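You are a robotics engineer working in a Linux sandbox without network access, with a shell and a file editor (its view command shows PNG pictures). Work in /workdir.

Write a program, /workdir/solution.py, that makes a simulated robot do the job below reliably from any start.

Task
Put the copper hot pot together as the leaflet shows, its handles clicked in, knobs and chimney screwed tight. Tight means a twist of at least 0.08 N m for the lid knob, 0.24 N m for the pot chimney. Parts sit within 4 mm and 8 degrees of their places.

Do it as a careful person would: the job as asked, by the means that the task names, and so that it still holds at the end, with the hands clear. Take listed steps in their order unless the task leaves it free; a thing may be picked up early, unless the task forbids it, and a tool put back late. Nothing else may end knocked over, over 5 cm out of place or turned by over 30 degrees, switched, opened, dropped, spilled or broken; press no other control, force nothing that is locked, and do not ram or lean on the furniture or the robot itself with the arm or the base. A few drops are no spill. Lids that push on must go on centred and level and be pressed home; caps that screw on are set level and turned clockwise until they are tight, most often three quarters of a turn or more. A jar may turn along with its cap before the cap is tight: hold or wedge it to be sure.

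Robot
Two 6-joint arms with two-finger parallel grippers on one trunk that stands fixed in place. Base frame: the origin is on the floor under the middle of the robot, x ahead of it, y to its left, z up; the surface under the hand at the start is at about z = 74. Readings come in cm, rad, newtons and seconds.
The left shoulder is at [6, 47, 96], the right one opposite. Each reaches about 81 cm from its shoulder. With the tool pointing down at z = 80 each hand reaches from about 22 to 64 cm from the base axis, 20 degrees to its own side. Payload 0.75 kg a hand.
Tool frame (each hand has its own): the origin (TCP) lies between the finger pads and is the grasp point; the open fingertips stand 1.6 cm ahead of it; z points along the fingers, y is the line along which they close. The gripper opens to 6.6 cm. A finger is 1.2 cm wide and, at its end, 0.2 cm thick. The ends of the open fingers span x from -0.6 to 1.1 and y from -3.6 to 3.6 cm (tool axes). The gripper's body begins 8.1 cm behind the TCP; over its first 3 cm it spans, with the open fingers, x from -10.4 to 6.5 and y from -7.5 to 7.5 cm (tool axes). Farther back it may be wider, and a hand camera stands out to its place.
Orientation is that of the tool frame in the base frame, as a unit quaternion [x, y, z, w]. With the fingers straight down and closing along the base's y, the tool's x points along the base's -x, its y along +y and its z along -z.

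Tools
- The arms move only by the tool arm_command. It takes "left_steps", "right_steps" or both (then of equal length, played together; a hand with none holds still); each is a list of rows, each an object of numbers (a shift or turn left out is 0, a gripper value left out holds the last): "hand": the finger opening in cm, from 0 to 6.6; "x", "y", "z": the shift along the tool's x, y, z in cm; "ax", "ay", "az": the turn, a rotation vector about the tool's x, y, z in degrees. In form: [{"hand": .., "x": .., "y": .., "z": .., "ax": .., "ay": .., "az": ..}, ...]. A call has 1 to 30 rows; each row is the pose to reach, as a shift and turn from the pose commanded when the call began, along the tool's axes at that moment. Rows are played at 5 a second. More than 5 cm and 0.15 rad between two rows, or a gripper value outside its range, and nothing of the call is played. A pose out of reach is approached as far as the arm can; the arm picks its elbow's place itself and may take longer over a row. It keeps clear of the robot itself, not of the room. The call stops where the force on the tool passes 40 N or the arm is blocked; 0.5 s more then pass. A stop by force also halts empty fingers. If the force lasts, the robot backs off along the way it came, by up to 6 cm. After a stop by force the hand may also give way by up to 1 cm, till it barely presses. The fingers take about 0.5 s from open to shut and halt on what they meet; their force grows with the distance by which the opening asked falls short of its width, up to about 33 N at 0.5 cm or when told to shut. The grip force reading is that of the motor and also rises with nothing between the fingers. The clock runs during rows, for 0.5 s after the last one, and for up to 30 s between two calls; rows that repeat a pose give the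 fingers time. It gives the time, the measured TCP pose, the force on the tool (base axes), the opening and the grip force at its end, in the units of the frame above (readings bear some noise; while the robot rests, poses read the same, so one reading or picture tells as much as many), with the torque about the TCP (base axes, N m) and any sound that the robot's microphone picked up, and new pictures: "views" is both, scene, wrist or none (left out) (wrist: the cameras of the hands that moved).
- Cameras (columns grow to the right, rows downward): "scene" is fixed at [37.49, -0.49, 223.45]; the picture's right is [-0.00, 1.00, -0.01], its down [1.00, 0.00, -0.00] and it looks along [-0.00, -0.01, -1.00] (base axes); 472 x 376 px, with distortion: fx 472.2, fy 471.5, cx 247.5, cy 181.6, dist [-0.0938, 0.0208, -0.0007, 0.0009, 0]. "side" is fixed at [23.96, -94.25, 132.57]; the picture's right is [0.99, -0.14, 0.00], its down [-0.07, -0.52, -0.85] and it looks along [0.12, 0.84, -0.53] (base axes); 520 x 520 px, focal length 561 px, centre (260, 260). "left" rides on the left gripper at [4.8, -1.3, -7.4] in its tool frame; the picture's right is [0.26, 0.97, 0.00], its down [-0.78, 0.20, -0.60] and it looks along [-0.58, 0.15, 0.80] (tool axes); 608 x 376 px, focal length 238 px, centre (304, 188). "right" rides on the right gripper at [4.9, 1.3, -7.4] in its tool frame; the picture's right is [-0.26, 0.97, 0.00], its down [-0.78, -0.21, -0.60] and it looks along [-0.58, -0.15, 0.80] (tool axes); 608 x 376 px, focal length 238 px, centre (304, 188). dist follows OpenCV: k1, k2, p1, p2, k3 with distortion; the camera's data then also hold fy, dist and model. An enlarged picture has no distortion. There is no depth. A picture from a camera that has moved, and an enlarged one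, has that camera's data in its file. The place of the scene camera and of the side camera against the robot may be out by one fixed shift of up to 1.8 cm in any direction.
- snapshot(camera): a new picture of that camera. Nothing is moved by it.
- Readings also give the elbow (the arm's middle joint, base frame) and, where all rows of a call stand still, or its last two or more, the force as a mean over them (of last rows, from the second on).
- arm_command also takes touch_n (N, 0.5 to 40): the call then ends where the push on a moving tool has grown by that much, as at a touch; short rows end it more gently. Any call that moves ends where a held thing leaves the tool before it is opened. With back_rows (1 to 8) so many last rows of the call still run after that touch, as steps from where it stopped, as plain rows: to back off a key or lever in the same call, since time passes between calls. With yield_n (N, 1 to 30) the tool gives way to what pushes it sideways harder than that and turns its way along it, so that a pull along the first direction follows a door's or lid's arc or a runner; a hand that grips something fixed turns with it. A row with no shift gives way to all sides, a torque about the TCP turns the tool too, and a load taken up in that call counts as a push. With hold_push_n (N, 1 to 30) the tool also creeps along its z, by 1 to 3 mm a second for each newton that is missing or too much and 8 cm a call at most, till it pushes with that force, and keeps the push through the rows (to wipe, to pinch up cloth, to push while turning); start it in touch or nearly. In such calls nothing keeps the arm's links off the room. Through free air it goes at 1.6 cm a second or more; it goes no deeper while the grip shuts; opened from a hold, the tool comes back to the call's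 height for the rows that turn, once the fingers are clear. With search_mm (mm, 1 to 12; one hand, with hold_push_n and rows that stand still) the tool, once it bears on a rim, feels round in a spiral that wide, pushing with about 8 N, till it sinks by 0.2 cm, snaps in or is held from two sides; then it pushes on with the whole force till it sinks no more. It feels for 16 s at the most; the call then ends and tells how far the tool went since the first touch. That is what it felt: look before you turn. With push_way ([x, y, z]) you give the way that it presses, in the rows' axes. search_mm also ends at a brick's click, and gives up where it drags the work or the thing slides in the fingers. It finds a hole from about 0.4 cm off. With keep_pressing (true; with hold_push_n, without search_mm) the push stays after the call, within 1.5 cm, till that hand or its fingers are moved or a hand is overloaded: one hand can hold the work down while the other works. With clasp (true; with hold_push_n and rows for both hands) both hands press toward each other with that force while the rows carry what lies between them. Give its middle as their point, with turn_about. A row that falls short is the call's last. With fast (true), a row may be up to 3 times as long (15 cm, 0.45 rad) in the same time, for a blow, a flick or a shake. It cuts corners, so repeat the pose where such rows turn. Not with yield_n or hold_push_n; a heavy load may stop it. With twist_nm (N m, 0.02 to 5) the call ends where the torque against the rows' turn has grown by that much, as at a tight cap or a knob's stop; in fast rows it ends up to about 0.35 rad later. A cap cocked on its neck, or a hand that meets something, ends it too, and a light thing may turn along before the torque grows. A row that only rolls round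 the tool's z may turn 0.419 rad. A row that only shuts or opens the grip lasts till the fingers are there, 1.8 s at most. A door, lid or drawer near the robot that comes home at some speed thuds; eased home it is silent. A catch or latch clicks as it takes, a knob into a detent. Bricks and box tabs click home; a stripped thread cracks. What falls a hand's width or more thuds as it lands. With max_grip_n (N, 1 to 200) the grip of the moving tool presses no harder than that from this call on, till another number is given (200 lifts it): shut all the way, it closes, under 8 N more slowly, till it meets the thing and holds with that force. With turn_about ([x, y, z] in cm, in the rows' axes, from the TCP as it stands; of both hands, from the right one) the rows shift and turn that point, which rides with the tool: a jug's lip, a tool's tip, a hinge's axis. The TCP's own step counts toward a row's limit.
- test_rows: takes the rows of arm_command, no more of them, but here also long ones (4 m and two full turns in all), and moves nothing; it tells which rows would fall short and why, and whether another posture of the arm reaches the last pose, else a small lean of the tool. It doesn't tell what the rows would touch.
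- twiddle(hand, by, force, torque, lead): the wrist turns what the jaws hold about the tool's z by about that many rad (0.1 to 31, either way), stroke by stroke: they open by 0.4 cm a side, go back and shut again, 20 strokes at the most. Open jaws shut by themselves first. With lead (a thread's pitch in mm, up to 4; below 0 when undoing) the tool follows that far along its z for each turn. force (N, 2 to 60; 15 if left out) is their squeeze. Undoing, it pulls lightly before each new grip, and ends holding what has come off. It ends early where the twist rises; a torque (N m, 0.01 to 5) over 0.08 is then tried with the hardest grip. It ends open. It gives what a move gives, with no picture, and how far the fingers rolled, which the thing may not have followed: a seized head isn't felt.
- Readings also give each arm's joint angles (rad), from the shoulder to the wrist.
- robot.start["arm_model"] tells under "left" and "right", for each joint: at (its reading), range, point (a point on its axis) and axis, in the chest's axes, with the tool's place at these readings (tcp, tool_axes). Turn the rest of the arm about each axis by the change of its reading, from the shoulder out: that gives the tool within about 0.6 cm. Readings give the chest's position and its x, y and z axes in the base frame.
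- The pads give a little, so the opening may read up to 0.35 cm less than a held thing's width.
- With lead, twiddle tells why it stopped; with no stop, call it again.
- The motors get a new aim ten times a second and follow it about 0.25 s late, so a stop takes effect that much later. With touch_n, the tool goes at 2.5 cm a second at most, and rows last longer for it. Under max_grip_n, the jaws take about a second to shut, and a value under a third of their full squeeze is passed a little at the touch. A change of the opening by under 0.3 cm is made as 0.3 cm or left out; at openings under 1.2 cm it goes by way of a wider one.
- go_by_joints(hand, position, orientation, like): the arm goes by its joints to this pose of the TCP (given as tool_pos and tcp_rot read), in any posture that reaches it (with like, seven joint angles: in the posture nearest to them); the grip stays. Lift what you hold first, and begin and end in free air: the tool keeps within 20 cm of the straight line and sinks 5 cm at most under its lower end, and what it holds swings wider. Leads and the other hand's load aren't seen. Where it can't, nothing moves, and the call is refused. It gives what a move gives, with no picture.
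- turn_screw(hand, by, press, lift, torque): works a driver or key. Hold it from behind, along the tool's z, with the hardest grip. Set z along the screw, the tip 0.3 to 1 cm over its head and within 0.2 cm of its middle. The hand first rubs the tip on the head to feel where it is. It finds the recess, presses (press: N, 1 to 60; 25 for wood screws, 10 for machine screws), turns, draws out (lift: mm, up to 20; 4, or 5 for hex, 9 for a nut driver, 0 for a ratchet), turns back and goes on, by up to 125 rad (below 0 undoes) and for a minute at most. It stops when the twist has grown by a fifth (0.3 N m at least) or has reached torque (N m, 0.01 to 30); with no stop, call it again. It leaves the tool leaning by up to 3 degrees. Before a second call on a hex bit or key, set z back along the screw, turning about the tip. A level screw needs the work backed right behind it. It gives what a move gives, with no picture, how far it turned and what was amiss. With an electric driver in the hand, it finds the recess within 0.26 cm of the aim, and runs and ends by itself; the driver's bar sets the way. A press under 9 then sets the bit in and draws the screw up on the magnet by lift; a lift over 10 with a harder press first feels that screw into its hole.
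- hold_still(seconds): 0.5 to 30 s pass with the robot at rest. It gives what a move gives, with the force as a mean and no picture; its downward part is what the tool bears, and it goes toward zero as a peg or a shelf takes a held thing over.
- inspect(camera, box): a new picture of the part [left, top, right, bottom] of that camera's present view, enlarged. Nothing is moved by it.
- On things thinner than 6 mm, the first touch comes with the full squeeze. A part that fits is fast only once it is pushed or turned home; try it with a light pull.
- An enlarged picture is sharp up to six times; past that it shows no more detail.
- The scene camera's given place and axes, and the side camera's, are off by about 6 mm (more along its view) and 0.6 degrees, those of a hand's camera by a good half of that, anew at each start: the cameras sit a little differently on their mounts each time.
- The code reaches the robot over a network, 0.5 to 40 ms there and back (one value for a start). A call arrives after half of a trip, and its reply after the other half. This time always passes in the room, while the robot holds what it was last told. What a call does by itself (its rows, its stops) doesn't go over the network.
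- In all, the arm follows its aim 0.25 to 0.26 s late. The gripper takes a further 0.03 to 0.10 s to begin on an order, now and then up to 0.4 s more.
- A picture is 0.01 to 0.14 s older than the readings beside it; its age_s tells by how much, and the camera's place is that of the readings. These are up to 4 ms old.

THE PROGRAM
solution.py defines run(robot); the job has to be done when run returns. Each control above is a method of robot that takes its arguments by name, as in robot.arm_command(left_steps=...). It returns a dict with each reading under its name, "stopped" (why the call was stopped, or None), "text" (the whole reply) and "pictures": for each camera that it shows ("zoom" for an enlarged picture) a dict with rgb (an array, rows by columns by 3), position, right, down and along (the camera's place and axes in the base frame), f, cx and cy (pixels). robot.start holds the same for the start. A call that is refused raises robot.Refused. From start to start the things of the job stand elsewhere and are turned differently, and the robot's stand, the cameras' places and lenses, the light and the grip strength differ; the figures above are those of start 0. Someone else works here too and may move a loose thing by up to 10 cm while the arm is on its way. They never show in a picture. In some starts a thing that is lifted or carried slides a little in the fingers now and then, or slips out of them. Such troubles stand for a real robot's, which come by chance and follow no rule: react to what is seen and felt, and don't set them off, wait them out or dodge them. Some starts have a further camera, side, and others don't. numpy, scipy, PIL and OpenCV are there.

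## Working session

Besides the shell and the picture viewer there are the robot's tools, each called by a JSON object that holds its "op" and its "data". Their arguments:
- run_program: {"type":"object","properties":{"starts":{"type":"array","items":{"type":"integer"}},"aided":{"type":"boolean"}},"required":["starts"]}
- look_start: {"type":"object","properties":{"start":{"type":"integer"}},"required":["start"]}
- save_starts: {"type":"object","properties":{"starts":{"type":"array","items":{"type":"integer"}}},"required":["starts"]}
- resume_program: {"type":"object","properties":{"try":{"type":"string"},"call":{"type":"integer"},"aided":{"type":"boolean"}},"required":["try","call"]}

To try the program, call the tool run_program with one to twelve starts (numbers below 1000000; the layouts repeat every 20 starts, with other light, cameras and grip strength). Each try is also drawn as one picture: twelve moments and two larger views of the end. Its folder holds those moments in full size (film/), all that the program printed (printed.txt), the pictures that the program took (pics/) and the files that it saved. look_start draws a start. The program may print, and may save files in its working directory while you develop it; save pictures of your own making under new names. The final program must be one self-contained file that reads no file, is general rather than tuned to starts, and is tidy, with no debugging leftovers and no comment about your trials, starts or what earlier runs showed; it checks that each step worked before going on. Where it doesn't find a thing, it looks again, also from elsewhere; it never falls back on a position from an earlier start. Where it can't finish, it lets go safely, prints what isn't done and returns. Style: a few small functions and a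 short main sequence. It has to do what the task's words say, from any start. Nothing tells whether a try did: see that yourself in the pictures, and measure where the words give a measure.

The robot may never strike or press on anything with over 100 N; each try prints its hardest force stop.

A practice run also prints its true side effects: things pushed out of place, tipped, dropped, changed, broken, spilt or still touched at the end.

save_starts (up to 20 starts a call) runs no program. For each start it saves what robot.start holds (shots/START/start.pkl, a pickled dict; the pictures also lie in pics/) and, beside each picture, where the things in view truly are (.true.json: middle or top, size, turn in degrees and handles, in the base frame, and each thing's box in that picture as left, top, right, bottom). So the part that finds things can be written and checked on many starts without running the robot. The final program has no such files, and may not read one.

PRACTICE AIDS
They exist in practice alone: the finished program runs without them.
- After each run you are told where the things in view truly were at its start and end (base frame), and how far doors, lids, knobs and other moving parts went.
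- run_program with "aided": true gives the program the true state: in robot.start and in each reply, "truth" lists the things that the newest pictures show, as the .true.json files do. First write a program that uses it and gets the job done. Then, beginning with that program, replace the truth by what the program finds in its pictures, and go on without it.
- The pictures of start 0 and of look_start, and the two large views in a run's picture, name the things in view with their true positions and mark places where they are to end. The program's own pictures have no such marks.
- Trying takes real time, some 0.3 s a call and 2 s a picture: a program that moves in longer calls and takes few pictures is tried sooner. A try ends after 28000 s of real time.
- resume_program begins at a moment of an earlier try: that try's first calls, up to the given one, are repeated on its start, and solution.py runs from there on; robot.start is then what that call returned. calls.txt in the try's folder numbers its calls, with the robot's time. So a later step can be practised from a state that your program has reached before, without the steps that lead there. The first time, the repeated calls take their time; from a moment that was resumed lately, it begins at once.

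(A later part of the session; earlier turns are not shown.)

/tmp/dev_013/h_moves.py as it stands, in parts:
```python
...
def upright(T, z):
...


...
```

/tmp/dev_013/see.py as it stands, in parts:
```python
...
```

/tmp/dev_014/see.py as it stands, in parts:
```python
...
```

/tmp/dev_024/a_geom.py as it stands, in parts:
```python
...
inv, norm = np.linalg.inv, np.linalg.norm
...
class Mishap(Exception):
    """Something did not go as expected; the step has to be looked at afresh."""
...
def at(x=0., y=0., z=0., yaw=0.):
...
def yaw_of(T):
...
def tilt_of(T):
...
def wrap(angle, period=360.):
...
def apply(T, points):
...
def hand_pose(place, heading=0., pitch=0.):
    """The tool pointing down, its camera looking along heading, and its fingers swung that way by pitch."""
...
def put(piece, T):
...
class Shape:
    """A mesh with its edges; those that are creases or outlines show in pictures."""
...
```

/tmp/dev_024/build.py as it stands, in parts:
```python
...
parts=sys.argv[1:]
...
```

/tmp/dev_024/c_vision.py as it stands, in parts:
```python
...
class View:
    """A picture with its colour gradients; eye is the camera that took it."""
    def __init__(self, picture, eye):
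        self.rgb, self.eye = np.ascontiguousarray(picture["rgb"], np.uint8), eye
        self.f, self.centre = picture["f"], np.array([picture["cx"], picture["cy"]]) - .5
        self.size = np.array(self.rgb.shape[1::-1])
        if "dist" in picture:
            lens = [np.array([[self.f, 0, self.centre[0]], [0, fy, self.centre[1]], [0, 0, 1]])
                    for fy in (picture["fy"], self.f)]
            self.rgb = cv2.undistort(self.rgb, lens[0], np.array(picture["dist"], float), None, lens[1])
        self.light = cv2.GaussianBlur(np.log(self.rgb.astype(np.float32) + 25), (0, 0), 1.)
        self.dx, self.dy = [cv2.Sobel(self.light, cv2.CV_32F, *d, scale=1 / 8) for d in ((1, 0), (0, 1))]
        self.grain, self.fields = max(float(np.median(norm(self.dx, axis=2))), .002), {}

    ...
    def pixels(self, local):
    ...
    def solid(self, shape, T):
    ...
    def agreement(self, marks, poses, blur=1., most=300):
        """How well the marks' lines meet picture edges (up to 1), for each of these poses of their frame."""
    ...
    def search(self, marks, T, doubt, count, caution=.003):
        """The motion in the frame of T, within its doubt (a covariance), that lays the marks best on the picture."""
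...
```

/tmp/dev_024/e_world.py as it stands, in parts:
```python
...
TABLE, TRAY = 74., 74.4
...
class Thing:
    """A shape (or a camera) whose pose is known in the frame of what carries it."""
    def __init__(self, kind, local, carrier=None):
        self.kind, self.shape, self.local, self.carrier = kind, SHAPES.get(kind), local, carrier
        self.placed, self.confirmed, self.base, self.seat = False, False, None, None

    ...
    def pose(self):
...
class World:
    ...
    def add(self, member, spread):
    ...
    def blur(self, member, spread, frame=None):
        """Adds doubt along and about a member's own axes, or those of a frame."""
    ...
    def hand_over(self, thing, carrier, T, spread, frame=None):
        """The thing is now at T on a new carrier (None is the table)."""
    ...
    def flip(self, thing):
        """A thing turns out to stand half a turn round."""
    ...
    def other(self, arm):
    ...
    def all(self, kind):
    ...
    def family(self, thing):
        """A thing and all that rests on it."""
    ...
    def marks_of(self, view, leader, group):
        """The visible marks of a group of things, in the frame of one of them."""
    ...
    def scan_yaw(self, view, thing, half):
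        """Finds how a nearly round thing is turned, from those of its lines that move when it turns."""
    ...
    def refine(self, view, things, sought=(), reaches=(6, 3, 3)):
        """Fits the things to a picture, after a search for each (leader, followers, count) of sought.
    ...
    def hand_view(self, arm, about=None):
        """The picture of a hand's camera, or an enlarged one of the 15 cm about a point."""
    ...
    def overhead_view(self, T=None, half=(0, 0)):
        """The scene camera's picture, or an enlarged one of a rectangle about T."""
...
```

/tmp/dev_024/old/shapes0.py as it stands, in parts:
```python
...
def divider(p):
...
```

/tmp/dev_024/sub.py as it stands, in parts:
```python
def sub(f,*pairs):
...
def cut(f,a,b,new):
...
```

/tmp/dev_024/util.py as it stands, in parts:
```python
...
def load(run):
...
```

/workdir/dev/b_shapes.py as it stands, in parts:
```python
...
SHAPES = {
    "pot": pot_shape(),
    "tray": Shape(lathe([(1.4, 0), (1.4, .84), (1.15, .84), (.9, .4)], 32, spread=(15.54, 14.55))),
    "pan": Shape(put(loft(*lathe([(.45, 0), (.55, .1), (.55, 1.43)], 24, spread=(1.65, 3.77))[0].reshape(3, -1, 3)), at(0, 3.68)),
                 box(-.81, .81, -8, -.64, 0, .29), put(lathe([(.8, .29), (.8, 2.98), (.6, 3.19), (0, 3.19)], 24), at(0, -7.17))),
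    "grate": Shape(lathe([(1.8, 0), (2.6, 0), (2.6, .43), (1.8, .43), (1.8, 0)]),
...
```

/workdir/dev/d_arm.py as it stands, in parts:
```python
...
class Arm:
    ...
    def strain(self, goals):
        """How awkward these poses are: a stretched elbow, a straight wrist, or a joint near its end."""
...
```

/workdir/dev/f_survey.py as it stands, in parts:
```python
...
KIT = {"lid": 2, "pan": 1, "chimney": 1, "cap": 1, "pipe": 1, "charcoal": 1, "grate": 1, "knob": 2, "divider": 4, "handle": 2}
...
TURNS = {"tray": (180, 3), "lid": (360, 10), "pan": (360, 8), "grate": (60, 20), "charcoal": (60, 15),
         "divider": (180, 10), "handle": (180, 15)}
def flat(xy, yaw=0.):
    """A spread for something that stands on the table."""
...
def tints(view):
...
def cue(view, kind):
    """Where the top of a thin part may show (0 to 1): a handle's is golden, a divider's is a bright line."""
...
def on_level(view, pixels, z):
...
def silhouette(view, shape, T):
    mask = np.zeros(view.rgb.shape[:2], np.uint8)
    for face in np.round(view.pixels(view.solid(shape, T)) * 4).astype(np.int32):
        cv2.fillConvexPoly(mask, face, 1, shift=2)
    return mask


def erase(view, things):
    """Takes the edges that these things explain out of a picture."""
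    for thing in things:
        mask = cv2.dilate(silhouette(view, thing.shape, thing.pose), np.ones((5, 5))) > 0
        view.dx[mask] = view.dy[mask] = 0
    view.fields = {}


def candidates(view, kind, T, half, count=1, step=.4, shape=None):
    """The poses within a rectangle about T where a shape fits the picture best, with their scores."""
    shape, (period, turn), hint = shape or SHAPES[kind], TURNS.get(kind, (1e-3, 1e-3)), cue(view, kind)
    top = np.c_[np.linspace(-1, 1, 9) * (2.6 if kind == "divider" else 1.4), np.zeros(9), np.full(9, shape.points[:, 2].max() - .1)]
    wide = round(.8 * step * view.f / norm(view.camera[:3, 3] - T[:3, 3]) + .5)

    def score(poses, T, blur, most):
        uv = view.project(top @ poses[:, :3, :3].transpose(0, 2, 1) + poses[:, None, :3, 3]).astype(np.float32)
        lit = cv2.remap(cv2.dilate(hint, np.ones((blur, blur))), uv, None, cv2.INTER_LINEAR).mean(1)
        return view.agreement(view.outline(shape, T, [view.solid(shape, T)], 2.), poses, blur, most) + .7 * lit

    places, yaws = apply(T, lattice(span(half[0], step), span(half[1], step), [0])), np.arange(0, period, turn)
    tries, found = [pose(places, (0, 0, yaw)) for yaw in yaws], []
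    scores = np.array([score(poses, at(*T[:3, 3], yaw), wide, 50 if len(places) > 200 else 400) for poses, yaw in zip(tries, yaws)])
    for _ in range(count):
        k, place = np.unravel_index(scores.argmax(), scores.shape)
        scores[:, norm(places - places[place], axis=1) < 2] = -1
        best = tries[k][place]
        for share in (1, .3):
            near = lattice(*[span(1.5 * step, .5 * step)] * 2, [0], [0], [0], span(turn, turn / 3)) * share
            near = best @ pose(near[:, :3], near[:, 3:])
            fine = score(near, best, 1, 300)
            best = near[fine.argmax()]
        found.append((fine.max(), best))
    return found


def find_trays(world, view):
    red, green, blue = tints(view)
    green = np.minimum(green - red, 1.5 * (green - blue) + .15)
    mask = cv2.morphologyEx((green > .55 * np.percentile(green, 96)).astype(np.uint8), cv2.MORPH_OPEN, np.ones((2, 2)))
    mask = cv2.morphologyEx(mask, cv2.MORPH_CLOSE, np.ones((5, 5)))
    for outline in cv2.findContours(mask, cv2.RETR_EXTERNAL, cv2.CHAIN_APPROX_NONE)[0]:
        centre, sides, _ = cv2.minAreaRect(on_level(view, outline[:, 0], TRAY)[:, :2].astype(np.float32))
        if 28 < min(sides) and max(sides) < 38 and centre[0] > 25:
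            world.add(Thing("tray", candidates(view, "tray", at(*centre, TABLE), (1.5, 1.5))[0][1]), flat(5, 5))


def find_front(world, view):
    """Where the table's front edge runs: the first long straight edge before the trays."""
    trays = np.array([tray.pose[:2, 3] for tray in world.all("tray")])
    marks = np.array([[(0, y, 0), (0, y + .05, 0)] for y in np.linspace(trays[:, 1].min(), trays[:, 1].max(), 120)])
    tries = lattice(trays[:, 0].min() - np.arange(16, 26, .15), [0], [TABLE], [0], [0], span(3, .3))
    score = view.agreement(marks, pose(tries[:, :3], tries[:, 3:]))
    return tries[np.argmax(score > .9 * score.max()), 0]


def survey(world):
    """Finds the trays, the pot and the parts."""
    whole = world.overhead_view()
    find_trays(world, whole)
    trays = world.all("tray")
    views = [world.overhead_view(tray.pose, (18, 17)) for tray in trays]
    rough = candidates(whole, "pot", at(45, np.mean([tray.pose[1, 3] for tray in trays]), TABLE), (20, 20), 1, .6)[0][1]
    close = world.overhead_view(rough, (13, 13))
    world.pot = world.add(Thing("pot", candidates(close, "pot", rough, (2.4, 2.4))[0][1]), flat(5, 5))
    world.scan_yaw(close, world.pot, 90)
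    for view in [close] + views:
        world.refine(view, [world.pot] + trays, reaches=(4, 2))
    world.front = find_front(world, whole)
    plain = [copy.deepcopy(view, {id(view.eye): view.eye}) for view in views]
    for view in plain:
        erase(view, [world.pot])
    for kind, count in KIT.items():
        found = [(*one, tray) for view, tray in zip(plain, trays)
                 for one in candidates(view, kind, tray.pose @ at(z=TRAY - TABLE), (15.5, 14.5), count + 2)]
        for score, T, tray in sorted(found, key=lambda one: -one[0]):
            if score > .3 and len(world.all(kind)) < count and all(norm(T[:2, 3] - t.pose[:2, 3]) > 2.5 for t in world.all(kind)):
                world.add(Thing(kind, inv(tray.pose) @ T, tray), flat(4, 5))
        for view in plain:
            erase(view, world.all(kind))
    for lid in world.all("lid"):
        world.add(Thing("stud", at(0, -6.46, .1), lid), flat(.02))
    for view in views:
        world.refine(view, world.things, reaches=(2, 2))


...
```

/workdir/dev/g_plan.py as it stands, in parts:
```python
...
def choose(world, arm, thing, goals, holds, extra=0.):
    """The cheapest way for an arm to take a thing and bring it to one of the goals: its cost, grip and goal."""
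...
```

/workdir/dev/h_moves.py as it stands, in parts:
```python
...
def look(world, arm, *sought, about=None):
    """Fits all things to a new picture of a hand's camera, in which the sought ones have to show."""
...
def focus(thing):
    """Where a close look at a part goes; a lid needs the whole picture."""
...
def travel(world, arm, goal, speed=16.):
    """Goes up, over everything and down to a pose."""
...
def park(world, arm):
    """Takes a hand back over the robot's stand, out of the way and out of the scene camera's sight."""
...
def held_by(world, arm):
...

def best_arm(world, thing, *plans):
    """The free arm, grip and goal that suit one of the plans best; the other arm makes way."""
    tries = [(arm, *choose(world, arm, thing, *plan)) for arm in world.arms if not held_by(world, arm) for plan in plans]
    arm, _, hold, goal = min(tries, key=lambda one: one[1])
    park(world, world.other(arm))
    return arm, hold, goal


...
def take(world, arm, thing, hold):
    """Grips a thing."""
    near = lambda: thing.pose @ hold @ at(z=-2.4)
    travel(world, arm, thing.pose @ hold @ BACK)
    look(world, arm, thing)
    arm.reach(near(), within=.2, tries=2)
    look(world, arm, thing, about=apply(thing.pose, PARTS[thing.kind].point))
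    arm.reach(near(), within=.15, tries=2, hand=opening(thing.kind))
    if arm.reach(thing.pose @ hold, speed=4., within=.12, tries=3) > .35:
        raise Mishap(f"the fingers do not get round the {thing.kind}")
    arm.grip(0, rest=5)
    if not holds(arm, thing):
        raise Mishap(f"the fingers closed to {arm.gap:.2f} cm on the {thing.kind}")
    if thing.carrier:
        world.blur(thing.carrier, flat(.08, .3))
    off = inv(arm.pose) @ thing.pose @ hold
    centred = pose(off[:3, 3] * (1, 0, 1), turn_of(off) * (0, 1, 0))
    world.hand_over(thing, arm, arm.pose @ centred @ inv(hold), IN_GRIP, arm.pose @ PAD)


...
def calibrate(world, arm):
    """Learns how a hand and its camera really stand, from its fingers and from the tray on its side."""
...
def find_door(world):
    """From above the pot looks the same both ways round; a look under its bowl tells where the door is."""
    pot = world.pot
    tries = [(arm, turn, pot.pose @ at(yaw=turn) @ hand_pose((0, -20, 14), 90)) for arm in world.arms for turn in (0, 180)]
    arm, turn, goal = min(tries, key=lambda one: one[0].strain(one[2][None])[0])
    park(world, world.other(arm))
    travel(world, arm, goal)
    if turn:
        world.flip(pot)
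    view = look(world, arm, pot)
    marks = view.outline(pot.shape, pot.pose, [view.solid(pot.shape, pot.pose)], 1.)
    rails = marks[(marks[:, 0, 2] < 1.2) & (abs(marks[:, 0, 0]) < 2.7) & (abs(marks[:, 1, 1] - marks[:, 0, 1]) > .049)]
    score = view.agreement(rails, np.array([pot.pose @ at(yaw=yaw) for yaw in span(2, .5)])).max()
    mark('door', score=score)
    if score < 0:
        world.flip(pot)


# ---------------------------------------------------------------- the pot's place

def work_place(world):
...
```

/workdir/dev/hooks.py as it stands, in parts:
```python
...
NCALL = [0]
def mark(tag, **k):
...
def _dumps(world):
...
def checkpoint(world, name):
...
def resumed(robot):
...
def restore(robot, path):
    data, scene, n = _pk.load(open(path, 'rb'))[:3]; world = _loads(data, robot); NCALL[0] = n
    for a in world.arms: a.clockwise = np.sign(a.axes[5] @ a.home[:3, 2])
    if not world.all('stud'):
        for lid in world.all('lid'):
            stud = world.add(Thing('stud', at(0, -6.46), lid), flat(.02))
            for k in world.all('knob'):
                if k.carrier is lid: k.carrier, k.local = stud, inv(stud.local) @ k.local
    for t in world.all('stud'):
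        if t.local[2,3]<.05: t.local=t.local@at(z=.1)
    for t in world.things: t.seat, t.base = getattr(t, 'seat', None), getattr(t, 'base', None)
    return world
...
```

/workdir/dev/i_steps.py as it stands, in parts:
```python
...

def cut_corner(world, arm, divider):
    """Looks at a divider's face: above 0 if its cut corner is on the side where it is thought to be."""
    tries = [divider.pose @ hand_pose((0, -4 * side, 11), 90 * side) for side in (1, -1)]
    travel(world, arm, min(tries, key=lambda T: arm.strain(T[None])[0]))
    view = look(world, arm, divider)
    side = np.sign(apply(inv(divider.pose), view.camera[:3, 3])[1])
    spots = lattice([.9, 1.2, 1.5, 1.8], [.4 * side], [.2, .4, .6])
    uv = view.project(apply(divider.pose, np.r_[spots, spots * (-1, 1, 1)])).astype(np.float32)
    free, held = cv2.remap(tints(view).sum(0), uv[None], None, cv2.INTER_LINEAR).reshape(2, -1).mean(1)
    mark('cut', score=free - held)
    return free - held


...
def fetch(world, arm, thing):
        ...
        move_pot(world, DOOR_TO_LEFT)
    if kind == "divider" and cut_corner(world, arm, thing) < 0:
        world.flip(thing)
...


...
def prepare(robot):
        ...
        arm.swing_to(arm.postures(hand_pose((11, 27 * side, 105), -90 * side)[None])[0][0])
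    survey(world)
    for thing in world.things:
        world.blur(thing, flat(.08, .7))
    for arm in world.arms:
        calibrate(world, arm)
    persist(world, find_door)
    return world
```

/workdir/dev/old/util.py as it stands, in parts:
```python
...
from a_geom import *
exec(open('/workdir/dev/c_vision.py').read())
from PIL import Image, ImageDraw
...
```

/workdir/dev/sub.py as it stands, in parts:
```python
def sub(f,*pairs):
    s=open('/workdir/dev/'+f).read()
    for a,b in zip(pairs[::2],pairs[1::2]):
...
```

```bash
cd /workdir && cp -r dev /tmp/dev_028 && cat > /tmp/e1.py <<'E'
import sys; sys.path.insert(0,'/workdir/dev')
from sub import *
sub('e_world.py','self.placed, self.confirmed, self.base, self.seat = False, False, None, None','self.placed, self.confirmed, self.base, self.seat, self.home = False, False, None, None, None')
sub('f_survey.py','''    for face in np.round(view.pixels(view.solid(shape, T)) * 4).astype(np.int32):
''','''    faces = view.solid(shape, T)
    for face in np.round(view.pixels(faces[faces[..., 2].min(1) > 1]) * 4).astype(np.int32):
''')
cut('f_survey.py','def erase(','def candidates','''def without(view, things):
    """A picture without the edges that these things explain."""
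    plain = copy.copy(view)
    plain.dx, plain.dy, plain.fields = view.dx.copy(), view.dy.copy(), {}
    for thing in things:
        mask = cv2.dilate(silhouette(view, thing.shape, thing.pose), np.ones((5, 5))) > 0
        plain.dx[mask] = plain.dy[mask] = 0
    return plain


''')
cut('f_survey.py','def find_trays','def find_front','''def find_trays(view):
    """The poses of the green trays."""
    red, green, blue = tints(view)
    green = np.minimum(green - red, 1.5 * (green - blue) + .15)
    mask = cv2.morphologyEx((green > .55 * np.percentile(green, 96)).astype(np.uint8), cv2.MORPH_OPEN, np.ones((2, 2)))
    mask = cv2.morphologyEx(mask, cv2.MORPH_CLOSE, np.ones((5, 5)))
    patches = [cv2.minAreaRect(on_level(view, outline[:, 0], TRAY)[:, :2].astype(np.float32))
               for outline in cv2.findContours(mask, cv2.RETR_EXTERNAL, cv2.CHAIN_APPROX_NONE)[0]]
    return [candidates(view, "tray", at(*centre, TABLE), (1.5, 1.5))[0][1]
            for centre, sides, _ in patches if 28 < min(sides) and max(sides) < 38 and centre[0] > 25]


''')
cut('f_survey.py','def survey(',None,'''def missing(world):
    return [kind for kind, count in KIT.items() if len(world.all(kind)) < count]


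def find_parts(world, views, trays):
    """Adds the missing parts that show in pictures of the trays."""
    views = [without(view, [t for t in world.things if t.kind != "tray"]) for view in views]
    for kind in missing(world):
        found = [(*one, tray) for view, tray in zip(views, trays)
                 for one in candidates(view, kind, tray.pose @ at(z=TRAY - TABLE), (15.5, 14.5), KIT[kind] + 2)]
        for score, T, tray in sorted(found, key=lambda one: -one[0]):
            if score > .3 and kind in missing(world) and all(norm(T[:2, 3] - t.pose[:2, 3]) > 2.5 for t in world.all(kind)):
                part = world.add(Thing(kind, inv(tray.pose) @ T, tray), flat(4, 5))
                if kind == "lid":
                    world.add(Thing("stud", at(0, -6.46, .1), part), flat(.02))
        views = [without(view, world.all(kind)) for view in views]


def survey(world):
    """Finds the trays, the pot and the parts."""
    for _ in range(4):
        whole = world.overhead_view()
        found = find_trays(whole)
        if len(found) == 2:
            break
    else:
        raise Mishap("the trays are not to be found")
    trays = [world.add(Thing("tray", T), flat(5, 5)) for T in found]
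    views = [world.overhead_view(tray.pose, (18, 17)) for tray in trays]
    rough = candidates(whole, "pot", at(45, np.mean([tray.pose[1, 3] for tray in trays]), TABLE), (20, 20), 1, .6)[0][1]
    close = world.overhead_view(rough, (13, 13))
    world.pot = world.add(Thing("pot", candidates(close, "pot", rough, (2.4, 2.4))[0][1]), flat(5, 5))
    world.scan_yaw(close, world.pot, 90)
    for view in [close] + views:
        world.refine(view, [world.pot] + trays, reaches=(4, 2))
    world.front = find_front(world, whole)
    find_parts(world, views, trays)
    for view in views:
        world.refine(view, world.things, reaches=(2, 2))
    for thing in world.things:
        world.blur(thing, flat(.08, .7))
''')
sub('h_moves.py','''def best_arm(world, thing, *plans):
    """The free arm, grip and goal that suit one of the plans best; the other arm makes way."""
    tries = [(arm, *choose(world, arm, thing, *plan)) for arm in world.arms if not held_by(world, arm) for plan in plans]
''','''def free_arms(world):
    return [arm for arm in world.arms if not held_by(world, arm)]


def go_to_see(world, T, back, height, headings):
    """Takes the hand that gets there most easily to where its camera sees a place along one of the headings."""
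    tries = [(arm, T @ at(yaw=heading) @ hand_pose((-back, 0, height))) for arm in free_arms(world) for heading in headings]
    arm, goal = min(tries, key=lambda one: one[0].strain(one[1][None])[0])
    park(world, world.other(arm))
    travel(world, arm, goal)
    return arm


def best_arm(world, thing, *plans):
    """The free arm, grip and goal that suit one of the plans best; the other arm makes way."""
    tries = [(arm, *choose(world, arm, thing, *plan)) for arm in free_arms(world) for plan in plans]
''',
'''    if thing.carrier:
        world.blur(thing.carrier, flat(.08, .3))
''','''    if thing.carrier:
        world.blur(thing.carrier, flat(.08, .3))
    if thing.home is None:
        thing.home = thing.pose
''',
'''    tries = [(arm, turn, pot.pose @ at(yaw=turn) @ hand_pose((0, -20, 14), 90)) for arm in world.arms for turn in (0, 180)]
    arm, turn, goal = min(tries, key=lambda one: one[0].strain(one[2][None])[0])
    park(world, world.other(arm))
    travel(world, arm, goal)
    if turn:
        world.flip(pot)
''','''    arm = go_to_see(world, pot.pose, 20, 14, (90, 270))
    if (inv(pot.pose) @ arm.pose)[1, 3] > 0:
        world.flip(pot)
''',
'''# ---------------------------------------------------------------- the pot's place
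''','''def views_of(world, T, half, top):
    """Pictures of a place: from above and then, as long as more are wanted, from a hand on two sides."""
    yield world.overhead_view(T, half)
    for headings in ((0, 180), (90, 270)):
        yield world.hand_view(go_to_see(world, at(*T[:3, 3]), 14, 20 + top, headings))


def find_the_rest(world):
    """Looks again for the parts that have not shown."""
    for tray in world.all("tray"):
        views = views_of(world, tray.pose, (18, 17), 2)
        while missing(world) and (view := next(views, None)):
            find_parts(world, [view], [tray])
            world.refine(view, world.things, reaches=(2, 2))
    if missing(world):
        raise Mishap(f"not to be found: {', '.join(missing(world))}")


def find_again(world, thing):
    """Finds a thing that may have been moved or dropped."""
    half, T = 13 + thing.shape.radius, upright(thing.pose, TABLE if thing is world.pot else TRAY)
    whole = Shape(*[put((t.shape.points, t.shape.faces), inv(thing.pose) @ t.pose) for t in world.family(thing)])
    others = [t for t in world.things if t not in world.family(thing) and t.carrier not in world.arms]
    for view in views_of(world, T, (half, half), whole.points[:, 2].max()):
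        score, found = candidates(without(view, others), thing.kind, T, (12, 12), shape=whole)[0]
        mark('again', kind=thing.kind, score=score, by=(inv(T) @ found)[:2, 3], yaw=yaw_of(inv(T) @ found))
        if score > .25:
            break
    else:
        raise Mishap(f"the {thing.kind} is not to be found")
    period = TURNS.get(thing.kind, (1e-3,))[0]
    trays = [tray for tray in world.all("tray") if (abs(apply(inv(tray.pose), found[:3, 3])[:2]) < (17, 16)).all()]
    found = at(*found[:2, 3], TRAY if trays else TABLE, yaw_of(T) + wrap(yaw_of(found) - yaw_of(T), period))
    thing.confirmed = norm(found[:2, 3] - T[:2, 3]) < .8
    world.hand_over(thing, trays[0] if trays else None, found, flat(1, 4))
    if thing is world.pot:
        world.scan_yaw(view, thing, 60)
    world.refine(view, world.things, reaches=(2, 2))
    world.blur(thing, flat(.15, 1))


# ---------------------------------------------------------------- the pot's place
''')
sub('i_steps.py','''def cut_corner(world, arm, divider):''','''def cut_corner(world, divider):''',
'''    tries = [divider.pose @ hand_pose((0, -4 * side, 11), 90 * side) for side in (1, -1)]
    travel(world, arm, min(tries, key=lambda T: arm.strain(T[None])[0]))
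    view = look(world, arm, divider)
''','''    view = look(world, go_to_see(world, divider.pose, 4, 11, (90, 270)), divider)
''',
'''    if kind == "divider" and cut_corner(world, arm, thing) < 0:''','''    if kind == "divider" and thing.home is None and cut_corner(world, thing) < 0:''',
'''    survey(world)
    for thing in world.things:
        world.blur(thing, flat(.08, .7))
    for arm in world.arms:
        calibrate(world, arm)
''','''    survey(world)
    for arm in world.arms:
        calibrate(world, arm)
    find_the_rest(world)
''')
sub('hooks.py',"t.seat, t.base = getattr(t, 'seat', None), getattr(t, 'base', None)","t.seat, t.base, t.home = getattr(t, 'seat', None), getattr(t, 'base', None), getattr(t, 'home', None)")
E
python3 /tmp/e1.py && cat > dev/z_p3.py <<'E'


def run(robot):
    world = resumed(robot)
    lost = [t for t in world.things if t.carrier is None and t.kind not in ('pot', 'tray')]
    for t in lost:
        try: find_again(world, t)
        except Mishap as e: print(e)
    checkpoint(world, 'found')
    for k, t in enumerate(lost):
        if t.kind in ('divider', 'handle'):
            for j, headings in enumerate(((90, 270), (0, 180))):
                arm = go_to_see(world, t.pose, 5, 11.5, headings)
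                v = world.hand_view(arm)
                world.refine(v, [o for o in world.things if o.kind != t.kind])
                open(f'w_{NCALL[0]}.pkl', 'wb').write(_pk.dumps((_dumps(world), world.things.index(t), arm.side, j)))
                world.hand_view(arm, focus(t))
    for tray in world.all('tray'):
        for arm in world.arms: park(world, arm)
        for v in views_of(world, tray.pose, (18, 17), 2):
            open(f'v_{NCALL[0]}.pkl', 'wb').write(_pk.dumps((_dumps(world), world.things.index(tray), getattr(v.eye.carrier, 'side', 'scene'))))
    for v in views_of(world, world.pot.pose, (25, 25), 14.5):
        open(f'v_{NCALL[0]}.pkl', 'wb').write(_pk.dumps((_dumps(world), world.things.index(world.pot), getattr(v.eye.carrier, 'side', 'scene'))))
E
bash dev/b.sh z_p3; python3 -V
```

```text
Python 3.13.15
```

{"op": "resume_program", "data": {"try": "028_start5", "call": 149, "aided": true}}

```text
start 5: the program ran to its end; ended at 353 s after 62 calls; force stops 0; side effects: none; picture: runs/029_start5/film.png
truly, at the start (base frame, cm): copper hot pot middle [46.4, 1.9, 81.2], turned -90.0 degrees; ash pan middle [27.5, 26.5, 76.0], turned 180.0 degrees; fire grate middle [29.8, -21.0, 78.5], turned -82.0 degrees; charcoal stick middle [31.0, -29.9, 78.1], turned -82.0 degrees; broth divider middle [30.6, -42.2, 76.9], turned -82.0 degrees; broth divider middle [34.6, -41.7, 76.9], turned -82.0 degrees; broth divider middle [38.5, -41.1, 76.9], turned -82.0 degrees; broth divider middle [42.5, -40.6, 76.9], turned -82.0 degrees; half lid middle [37.5, 27.5, 75.9], turned -90.0 degrees; half lid middle [50.3, 27.5, 75.9], turned -90.0 degrees; draught pipe middle [51.2, -19.2, 76.9], turned -82.0 degrees; damper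 cap middle [49.6, -29.5, 76.1], turned -82.0 degrees; loop handle middle [42.0, 44.5, 77.3], turned -90.0 degrees; loop handle middle [51.0, 44.5, 77.3], turned -90.0 degrees; lid knob middle [27.0, 44.5, 75.7], turned -90.0 degrees; lid knob middle [33.0, 44.5, 75.7], turned -90.0 degrees
truly, at the end (base frame, cm): copper hot pot middle [46.4, 1.9, 81.2], turned -90.0 degrees; ash pan middle [27.5, 26.5, 76.0], turned -180.0 degrees; fire grate middle [29.7, -21.1, 78.5], turned -82.0 degrees; charcoal stick middle [30.9, -30.1, 78.1], turned -82.0 degrees; broth divider middle [30.6, -42.2, 76.9], turned -80.0 degrees; broth divider middle [34.9, -43.5, 76.7], turned -81.0 degrees; broth divider middle [38.6, -41.2, 76.9], turned -80.0 degrees; broth divider middle [42.5, -40.7, 76.9], turned -83.0 degrees; half lid middle [37.5, 27.5, 75.9], turned -90.0 degrees; half lid middle [50.3, 27.5, 75.9], turned -90.0 degrees; draught pipe middle [51.2, -19.2, 76.9], turned -82.0 degrees; damper cap middle [49.6, -29.5, 76.1], turned -82.0 degrees; loop handle middle [42.0, 44.5, 77.3], turned -90.0 degrees; loop handle middle [51.1, 44.5, 77.3], turned -90.0 degrees; lid knob middle [27.3, 44.4, 75.7], turned -90.0 degrees; lid knob middle [33.0, 44.5, 75.7], turned -90.0 degrees
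 1614, in run
    for v in views_of(world, world.pot.pose, (25, 25), 14.5):
             ~~~~~~~~^^^^^^^^^^^^^^^^^^^^^^^^^^^^^^^^^^^^^^^
  File "solution.py", line 1167, in views_of
    yield world.hand_view(go_to_see(world, at(*T[:3, 3]), 14, 20 + top, headings))
                          ~~~~~~~~~^^^^^^^^^^^^^^^^^^^^^^^^^^^^^^^^^^^^^^^^^^^^^^
  File "solution.py", line 1066, in go_to_see
    travel(world, arm, goal)
    ~~~~~~^^^^^^^^^^^^^^^^^^
  File "solution.py", line 1032, in travel
    path = way_over(world, arm, goal)
  File "solution.py", line 996, in way_over
    raise Mishap(f"a place is out of the {arm.side} arm's reach")
<run_path>.Mishap: a place is out of the left arm's reach
```

{"op": "resume_program", "data": {"try": "028_start13", "call": 139, "aided": true}}

```text
start 13: the program ran to its end; ended at 320 s after 61 calls; force stops 0; side effects: none; picture: runs/030_start13/film.png
truly, at the start (base frame, cm): copper hot pot middle [47.6, 2.0, 81.2], turned 3.0 degrees; ash pan middle [28.3, 26.7, 76.0], turned 179.0 degrees; fire grate middle [29.9, -19.4, 78.5], turned -90.0 degrees; charcoal stick middle [29.9, -28.4, 78.1], turned -90.0 degrees; broth divider middle [28.0, -40.5, 76.9], turned -90.0 degrees; broth divider middle [32.0, -40.5, 76.9], turned -90.0 degrees; broth divider middle [36.0, -40.5, 76.9], turned -90.0 degrees; broth divider middle [40.0, -40.5, 76.9], turned -90.0 degrees; half lid middle [38.3, 27.5, 75.9], turned -91.0 degrees; half lid middle [51.1, 27.3, 75.9], turned -91.0 degrees; draught pipe middle [51.4, -20.4, 76.9], turned -90.0 degrees; damper cap middle [48.4, -30.4, 76.1], turned -90.0 degrees; loop handle middle [43.2, 44.4, 77.3], turned -91.0 degrees; loop handle middle [52.2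, 44.3, 77.3], turned -91.0 degrees; lid knob middle [28.2, 44.7, 75.7], turned -91.0 degrees; lid knob middle [34.2, 44.6, 75.7], turned -91.0 degrees
truly, at the end (base frame, cm): copper hot pot middle [47.6, 2.0, 81.2], turned 3.0 degrees; ash pan middle [28.3, 26.7, 76.0], turned 179.0 degrees; fire grate middle [36.0, -26.8, 78.5], turned -71.0 degrees; charcoal stick middle [30.0, -28.4, 78.1], turned -90.0 degrees; broth divider middle [27.9, -40.3, 76.9], turned -89.0 degrees; broth divider middle [31.9, -40.6, 76.9], turned -90.0 degrees; broth divider middle [36.0, -40.6, 76.9], turned -90.0 degrees; broth divider middle [40.0, -42.4, 76.7], turned -90.0 degrees; half lid middle [38.3, 27.5, 75.9], turned -91.0 degrees; half lid middle [51.1, 27.3, 75.9], turned -91.0 degrees; draught pipe middle [51.4, -20.4, 76.9], turned -90.0 degrees; damper cap middle [48.4, -30.4, 76.1], turned -90.0 degrees; loop handle middle [43.2, 44.4, 77.3], turned -91.0 degrees; loop handle middle [52.2, 44.3, 77.3], turned -91.0 degrees; lid knob middle [28.3, 44.6, 75.7], turned -91.0 degrees; lid knob middle [34.2, 44.6, 75.7], turned -91.0 degrees
 1614, in run
    for v in views_of(world, world.pot.pose, (25, 25), 14.5):
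             ~~~~~~~~^^^^^^^^^^^^^^^^^^^^^^^^^^^^^^^^^^^^^^^
  File "solution.py", line 1167, in views_of
    yield world.hand_view(go_to_see(world, at(*T[:3, 3]), 14, 20 + top, headings))
                          ~~~~~~~~~^^^^^^^^^^^^^^^^^^^^^^^^^^^^^^^^^^^^^^^^^^^^^^
  File "solution.py", line 1066, in go_to_see
    travel(world, arm, goal)
    ~~~~~~^^^^^^^^^^^^^^^^^^
  File "solution.py", line 1032, in travel
    path = way_over(world, arm, goal)
  File "solution.py", line 996, in way_over
    raise Mishap(f"a place is out of the {arm.side} arm's reach")
<run_path>.Mishap: a place is out of the left arm's reach
```

```bash
cd /workdir && python3 dev/brief.py 029_start5 030_start13 && ls runs/029_start5 runs/030_start13 | tr '\n' ' '
```

```text
029_start5 again charcoal 0.69 by -0.0 0.0 again grate 0.47 by -0.0 -0.0 again knob 0.84 by -0.1 0.1 again divider 1.38 by -0.1 0.1 again divider 1.37 by -0.1 0.1 again divider 0.70 by -0.1 3.7 again divider 1.34 by -0.1 0.1 again handle 1.31 by -0.1 0.1 again handle 1.30 by -0.1 0.1 
 kfound@159 t276
030_start13 again charcoal 0.74 by -0.1 0.0 again knob 0.82 by -0.1 0.3 again divider 1.38 by -0.1 0.0 again divider 0.70 by -0.2 -0.2 again divider 1.36 by -0.1 0.0 again divider 1.35 by -0.1 0.1 again handle 1.17 by -0.2 0.2 again handle 1.17 by 0.0 -0.2 
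 kfound@148 t250
runs/029_start5: calls.txt film film.png log.pkl pics printed.txt solution.py v_199.pkl v_201.pkl v_203.pkl v_205.pkl v_207.pkl v_209.pkl v_210.pkl w_162.pkl w_165.pkl w_168.pkl w_171.pkl w_174.pkl w_177.pkl w_180.pkl w_183.pkl w_187.pkl w_190.pkl w_193.pkl w_196.pkl world_found.pkl  runs/030_start13: calls.txt film film.png log.pkl pics printed.txt solution.py v_189.pkl v_191.pkl v_193.pkl v_195.pkl v_197.pkl v_199.pkl v_200.pkl w_151.pkl w_154.pkl w_157.pkl w_160.pkl w_163.pkl w_166.pkl w_169.pkl w_172.pkl w_177.pkl w_180.pkl w_183.pkl w_186.pkl world_found.pkl 
```

```bash
cd /workdir && python3 dev/see.py 3 0.9 029_start5 -155 155 -174 -175 -177 -178 030_start13 -143 143 -157 -158 -160 -161
```

```text
(no output)
```

View /workdir/pics/m.png

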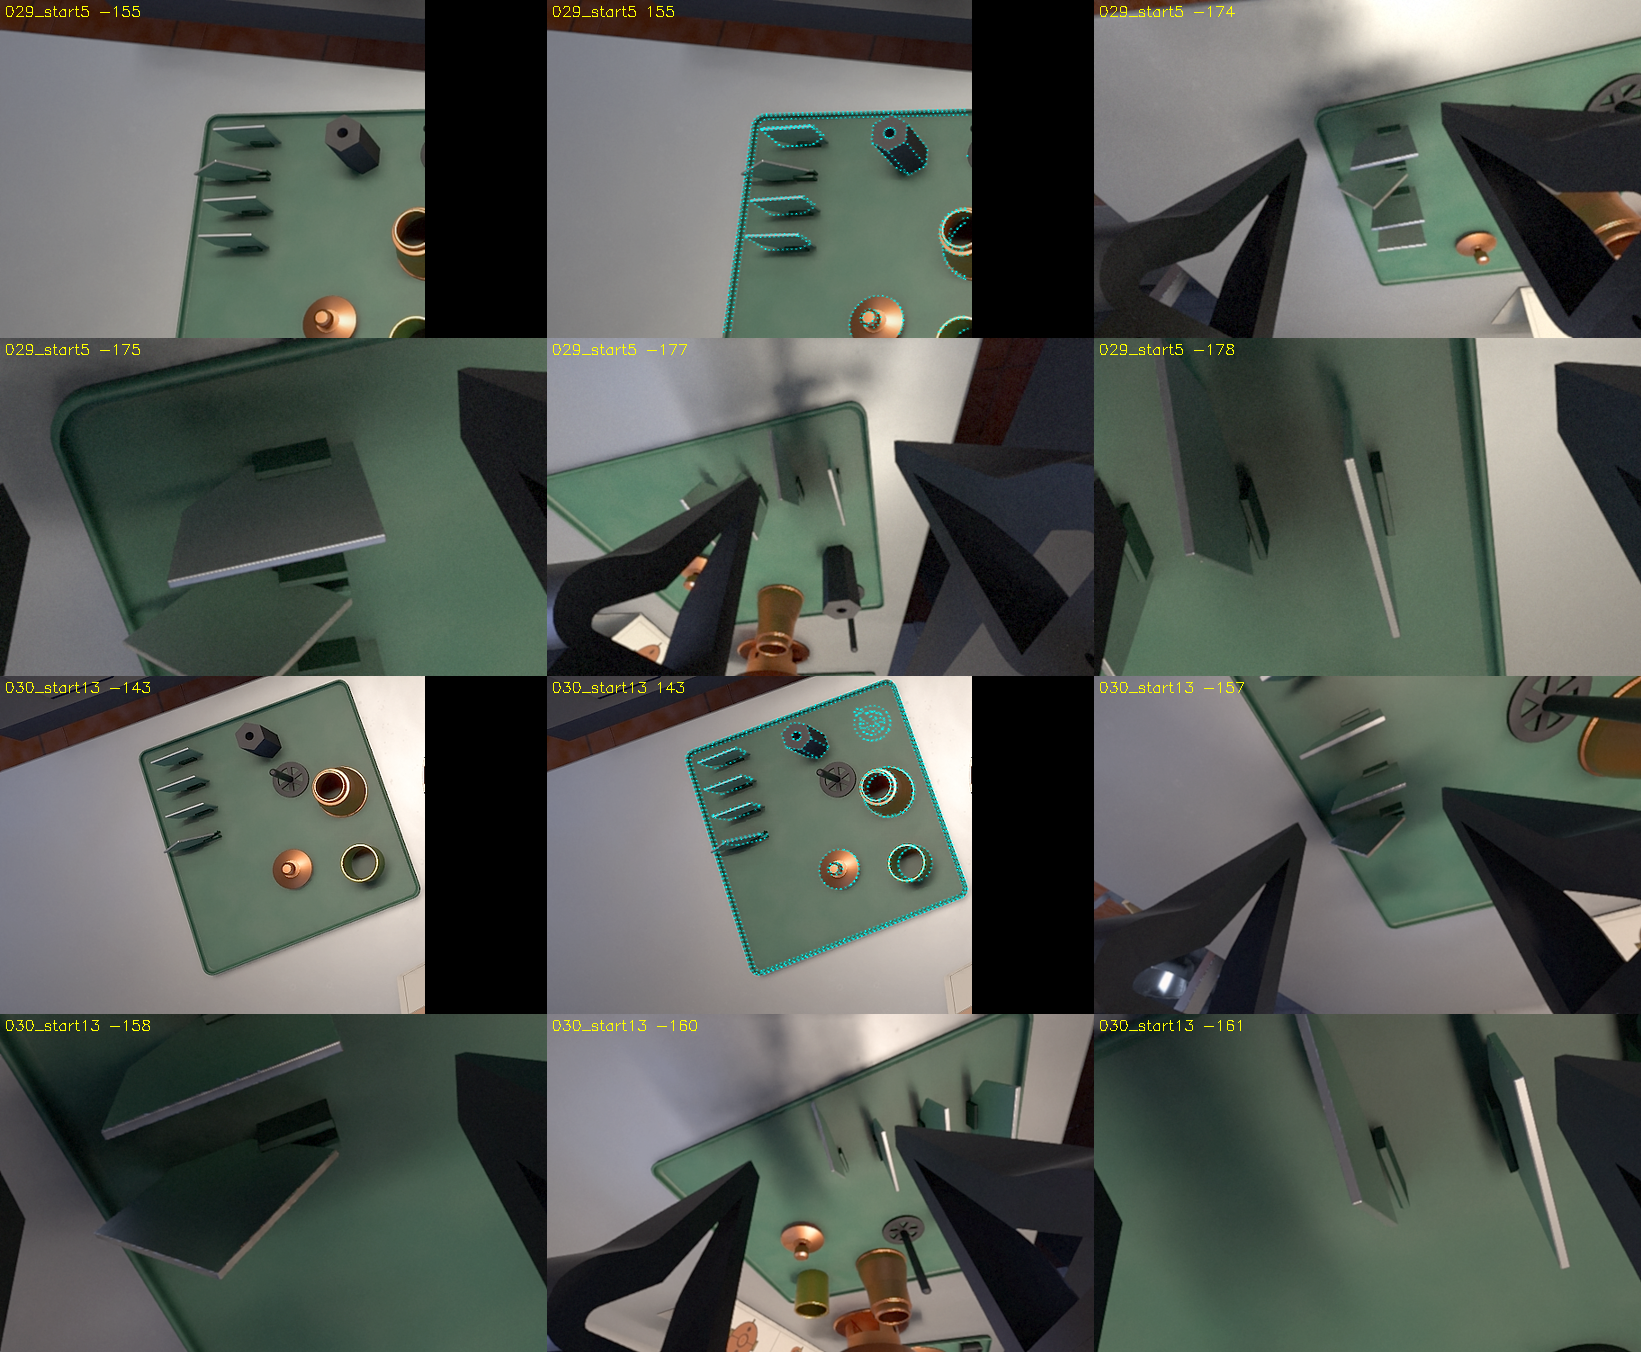

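```bash
cd /workdir && cat > /tmp/e2.py <<'E'
import sys; sys.path.insert(0,'/workdir/dev')
from sub import *
sub('f_survey.py','''    """A picture without the edges that these things explain."""
    plain = copy.copy(view)
    plain.dx, plain.dy, plain.fields = view.dx.copy(), view.dy.copy(), {}
    for thing in things:
        mask = cv2.dilate(silhouette(view, thing.shape, thing.pose), np.ones((5, 5))) > 0
        plain.dx[mask] = plain.dy[mask] = 0
    return plain
''','''    """A picture without the edges that these things explain."""
    plain = copy.copy(view)
    for thing in things:
        plain.free = plain.free * (1 - cv2.dilate(silhouette(view, thing.shape, thing.pose), np.ones((5, 5))))
    plain.dx, plain.dy, plain.fields = view.dx * plain.free[..., None], view.dy * plain.free[..., None], {}
    return plain
''','''TURNS.get(kind, (1e-3, 1e-3)), cue(view, kind)''','''TURNS.get(kind, (1e-3, 1e-3)), cue(view, kind) * view.free''')
sub('c_vision.py','''self.grain, self.fields = max(float(np.median(norm(self.dx, axis=2))), .002), {}''','''self.grain, self.fields, self.free = max(float(np.median(norm(self.dx, axis=2))), .002), {}, np.float32(1)''')
sub('f_survey.py','view.dx * plain.free[..., None], view.dy * plain.free[..., None], {}','view.dx * np.atleast_3d(plain.free), view.dy * np.atleast_3d(plain.free), {}')
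sub('h_moves.py','14, 20 + top, headings','14 + top / 2, 22, headings')
E
python3 /tmp/e2.py; cat > /tmp/su.py <<'E'
import sys,io
sys.path.insert(0,'/workdir/dev')
from util import *
import util
def loadw(data):
    class U(pickle.Unpickler):
        def persistent_load(s,k): return None if k in('robot','none') else getattr(util,k[6:]) if k[:5]=='class' else SHAPES[k[6:]]
    return U(io.BytesIO(data)).load()
def pic(L,n): return list([l for l in L if l['n']==n and l['name'] in('snapshot','inspect')][0]['reply']['pictures'].values())[0]
CUT=pose((-1.78,0,.49),(0,44.3,0))
if __name__=='__main__':
  for run in ('029_start5','030_start13'):
    L=load(run)
    for f in sorted(glob.glob(f'runs/{run}/w_*.pkl')):
        n=int(f[-7:-4]); data,k,side,j=pickle.load(open(f,'rb')); w=loadw(data); t=w.things[k]; arm=getattr(w,side)
        T=t.pose
        if run=='029_start5' and n in(174,177): T=at(34.8,-42.5,TRAY,-81)
        t.carrier=None; out=[]
        for m in (n,n+1):
            v=View(pic(L,m),arm.eye); row=[]
            for st,sp in [(np.eye(4),(.6,.2,.03,.1,.1,3)),(at(z=.8),(.6,.3,.6,6,6,3))]+[(s,(.8,.3,.05,1.5,.5,3)) for s in (CUT,at(yaw=180)@CUT)]*(t.kind=='divider'):
                t.local=T@st; marks=apply(st,w.marks_of(v,t,[t]))
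                mo=v.search(marks,T,np.diag(sp)**2,3000,.008); P=T@pose(mo[:3],mo[3:])
                row.append('%.2f'%v.agreement(marks,P[None])[0])
                if len(row)==2: row.append('(z%.1f t%.0f)'%((P@st)[2,3]-TRAY,tilt_of(P)))
            out.append(' '.join(row))
        print(run,n,t.kind,j,np.round(T[:2,3],1),' | '.join(out))
E
python3 /tmp/su.py
```

```text
029_start5 162 divider 0 [ 30.9 -42.4] 0.62 0.70 (z0.1 t5) 0.16 0.16 | 0.60 0.64 (z-0.1 t2) 0.15 0.16
029_start5 165 divider 1 [ 30.9 -42.4] 0.72 0.71 (z0.2 t1) 0.69 0.69 | 0.73 0.72 (z-0.2 t1) 0.59 0.54
029_start5 168 divider 0 [ 38.8 -41.5] 0.61 0.63 (z0.2 t5) 0.17 0.17 | 0.63 0.68 (z-0.1 t4) 0.13 0.13
029_start5 171 divider 1 [ 38.8 -41.5] 0.66 0.72 (z0.3 t3) 0.70 0.70 | 0.69 0.69 (z-0.3 t5) 0.70 0.72
029_start5 174 divider 0 [ 34.8 -42.5] 0.22 0.49 (z1.5 t16) 0.71 0.67 | 0.25 0.51 (z0.1 t16) 0.64 0.60
029_start5 177 divider 1 [ 34.8 -42.5] 0.24 0.26 (z0.2 t3) 0.54 0.51 | 0.17 0.24 (z0.5 t12) 0.54 0.53
029_start5 180 divider 0 [ 42.7 -41.1] 0.63 0.65 (z0.2 t5) 0.17 0.17 | 0.61 0.64 (z-0.0 t4) 0.10 0.10
029_start5 183 divider 1 [ 42.7 -41.1] 0.66 0.73 (z0.2 t4) 0.72 0.69 | 0.68 0.67 (z-0.0 t0) 0.54 0.71
029_start5 187 handle 0 [43.1 43.9] 0.67 0.69 (z0.0 t3) | 0.66 0.76 (z-0.2 t2)
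029_start5 190 handle 1 [43.1 43.9] 0.71 0.76 (z0.0 t6) | 0.74 0.78 (z0.0 t4)
029_start5 193 handle 0 [52.  43.8] 0.69 0.72 (z0.5 t8) | 0.67 0.76 (z-0.0 t4)
029_start5 196 handle 1 [52.  43.8] 0.70 0.72 (z-0.1 t5) | 0.74 0.84 (z-0.4 t7)
030_start13 151 divider 0 [ 36.4 -40.3] 0.62 0.67 (z0.1 t4) 0.21 0.22 | 0.62 0.71 (z0.1 t5) 0.14 0.14
030_start13 154 divider 1 [ 36.4 -40.3] 0.70 0.74 (z0.3 t3) 0.70 0.71 | 0.73 0.77 (z-0.5 t2) 0.72 0.67
030_start13 157 divider 0 [ 40.6 -40.3] 0.26 0.37 (z1.0 t18) 0.61 0.62 | 0.12 0.17 (z0.3 t11) 0.56 0.71
030_start13 160 divider 1 [ 40.6 -40.3] 0.34 0.62 (z-0.3 t14) 0.62 0.58 | 0.28 0.57 (z0.3 t12) 0.62 0.62
030_start13 163 divider 0 [ 32.4 -40.3] 0.65 0.72 (z0.2 t5) 0.23 0.21 | 0.62 0.68 (z-0.0 t4) 0.14 0.13
030_start13 166 divider 1 [ 32.4 -40.3] 0.73 0.77 (z0.3 t4) 0.73 0.72 | 0.74 0.74 (z-0.0 t3) 0.61 0.72
030_start13 169 divider 0 [ 28.4 -40.1] 0.60 0.70 (z0.4 t7) 0.18 0.17 | 0.61 0.72 (z0.1 t5) 0.15 0.17
030_start13 172 divider 1 [ 28.4 -40.1] 0.70 0.73 (z0.4 t3) 0.70 0.67 | 0.76 0.76 (z0.2 t4) 0.64 0.62
030_start13 177 handle 0 [51.7 44.7] 0.64 0.67 (z0.2 t5) | 0.66 0.66 (z0.0 t1)
030_start13 180 handle 1 [51.7 44.7] 0.59 0.65 (z-0.2 t4) | 0.69 0.73 (z-0.3 t6)
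030_start13 183 handle 0 [42.7 44.8] 0.64 0.67 (z-0.2 t2) | 0.63 0.65 (z-0.0 t2)
030_start13 186 handle 1 [42.7 44.8] 0.64 0.70 (z0.0 t8) | 0.66 0.69 (z-0.1 t6)
```

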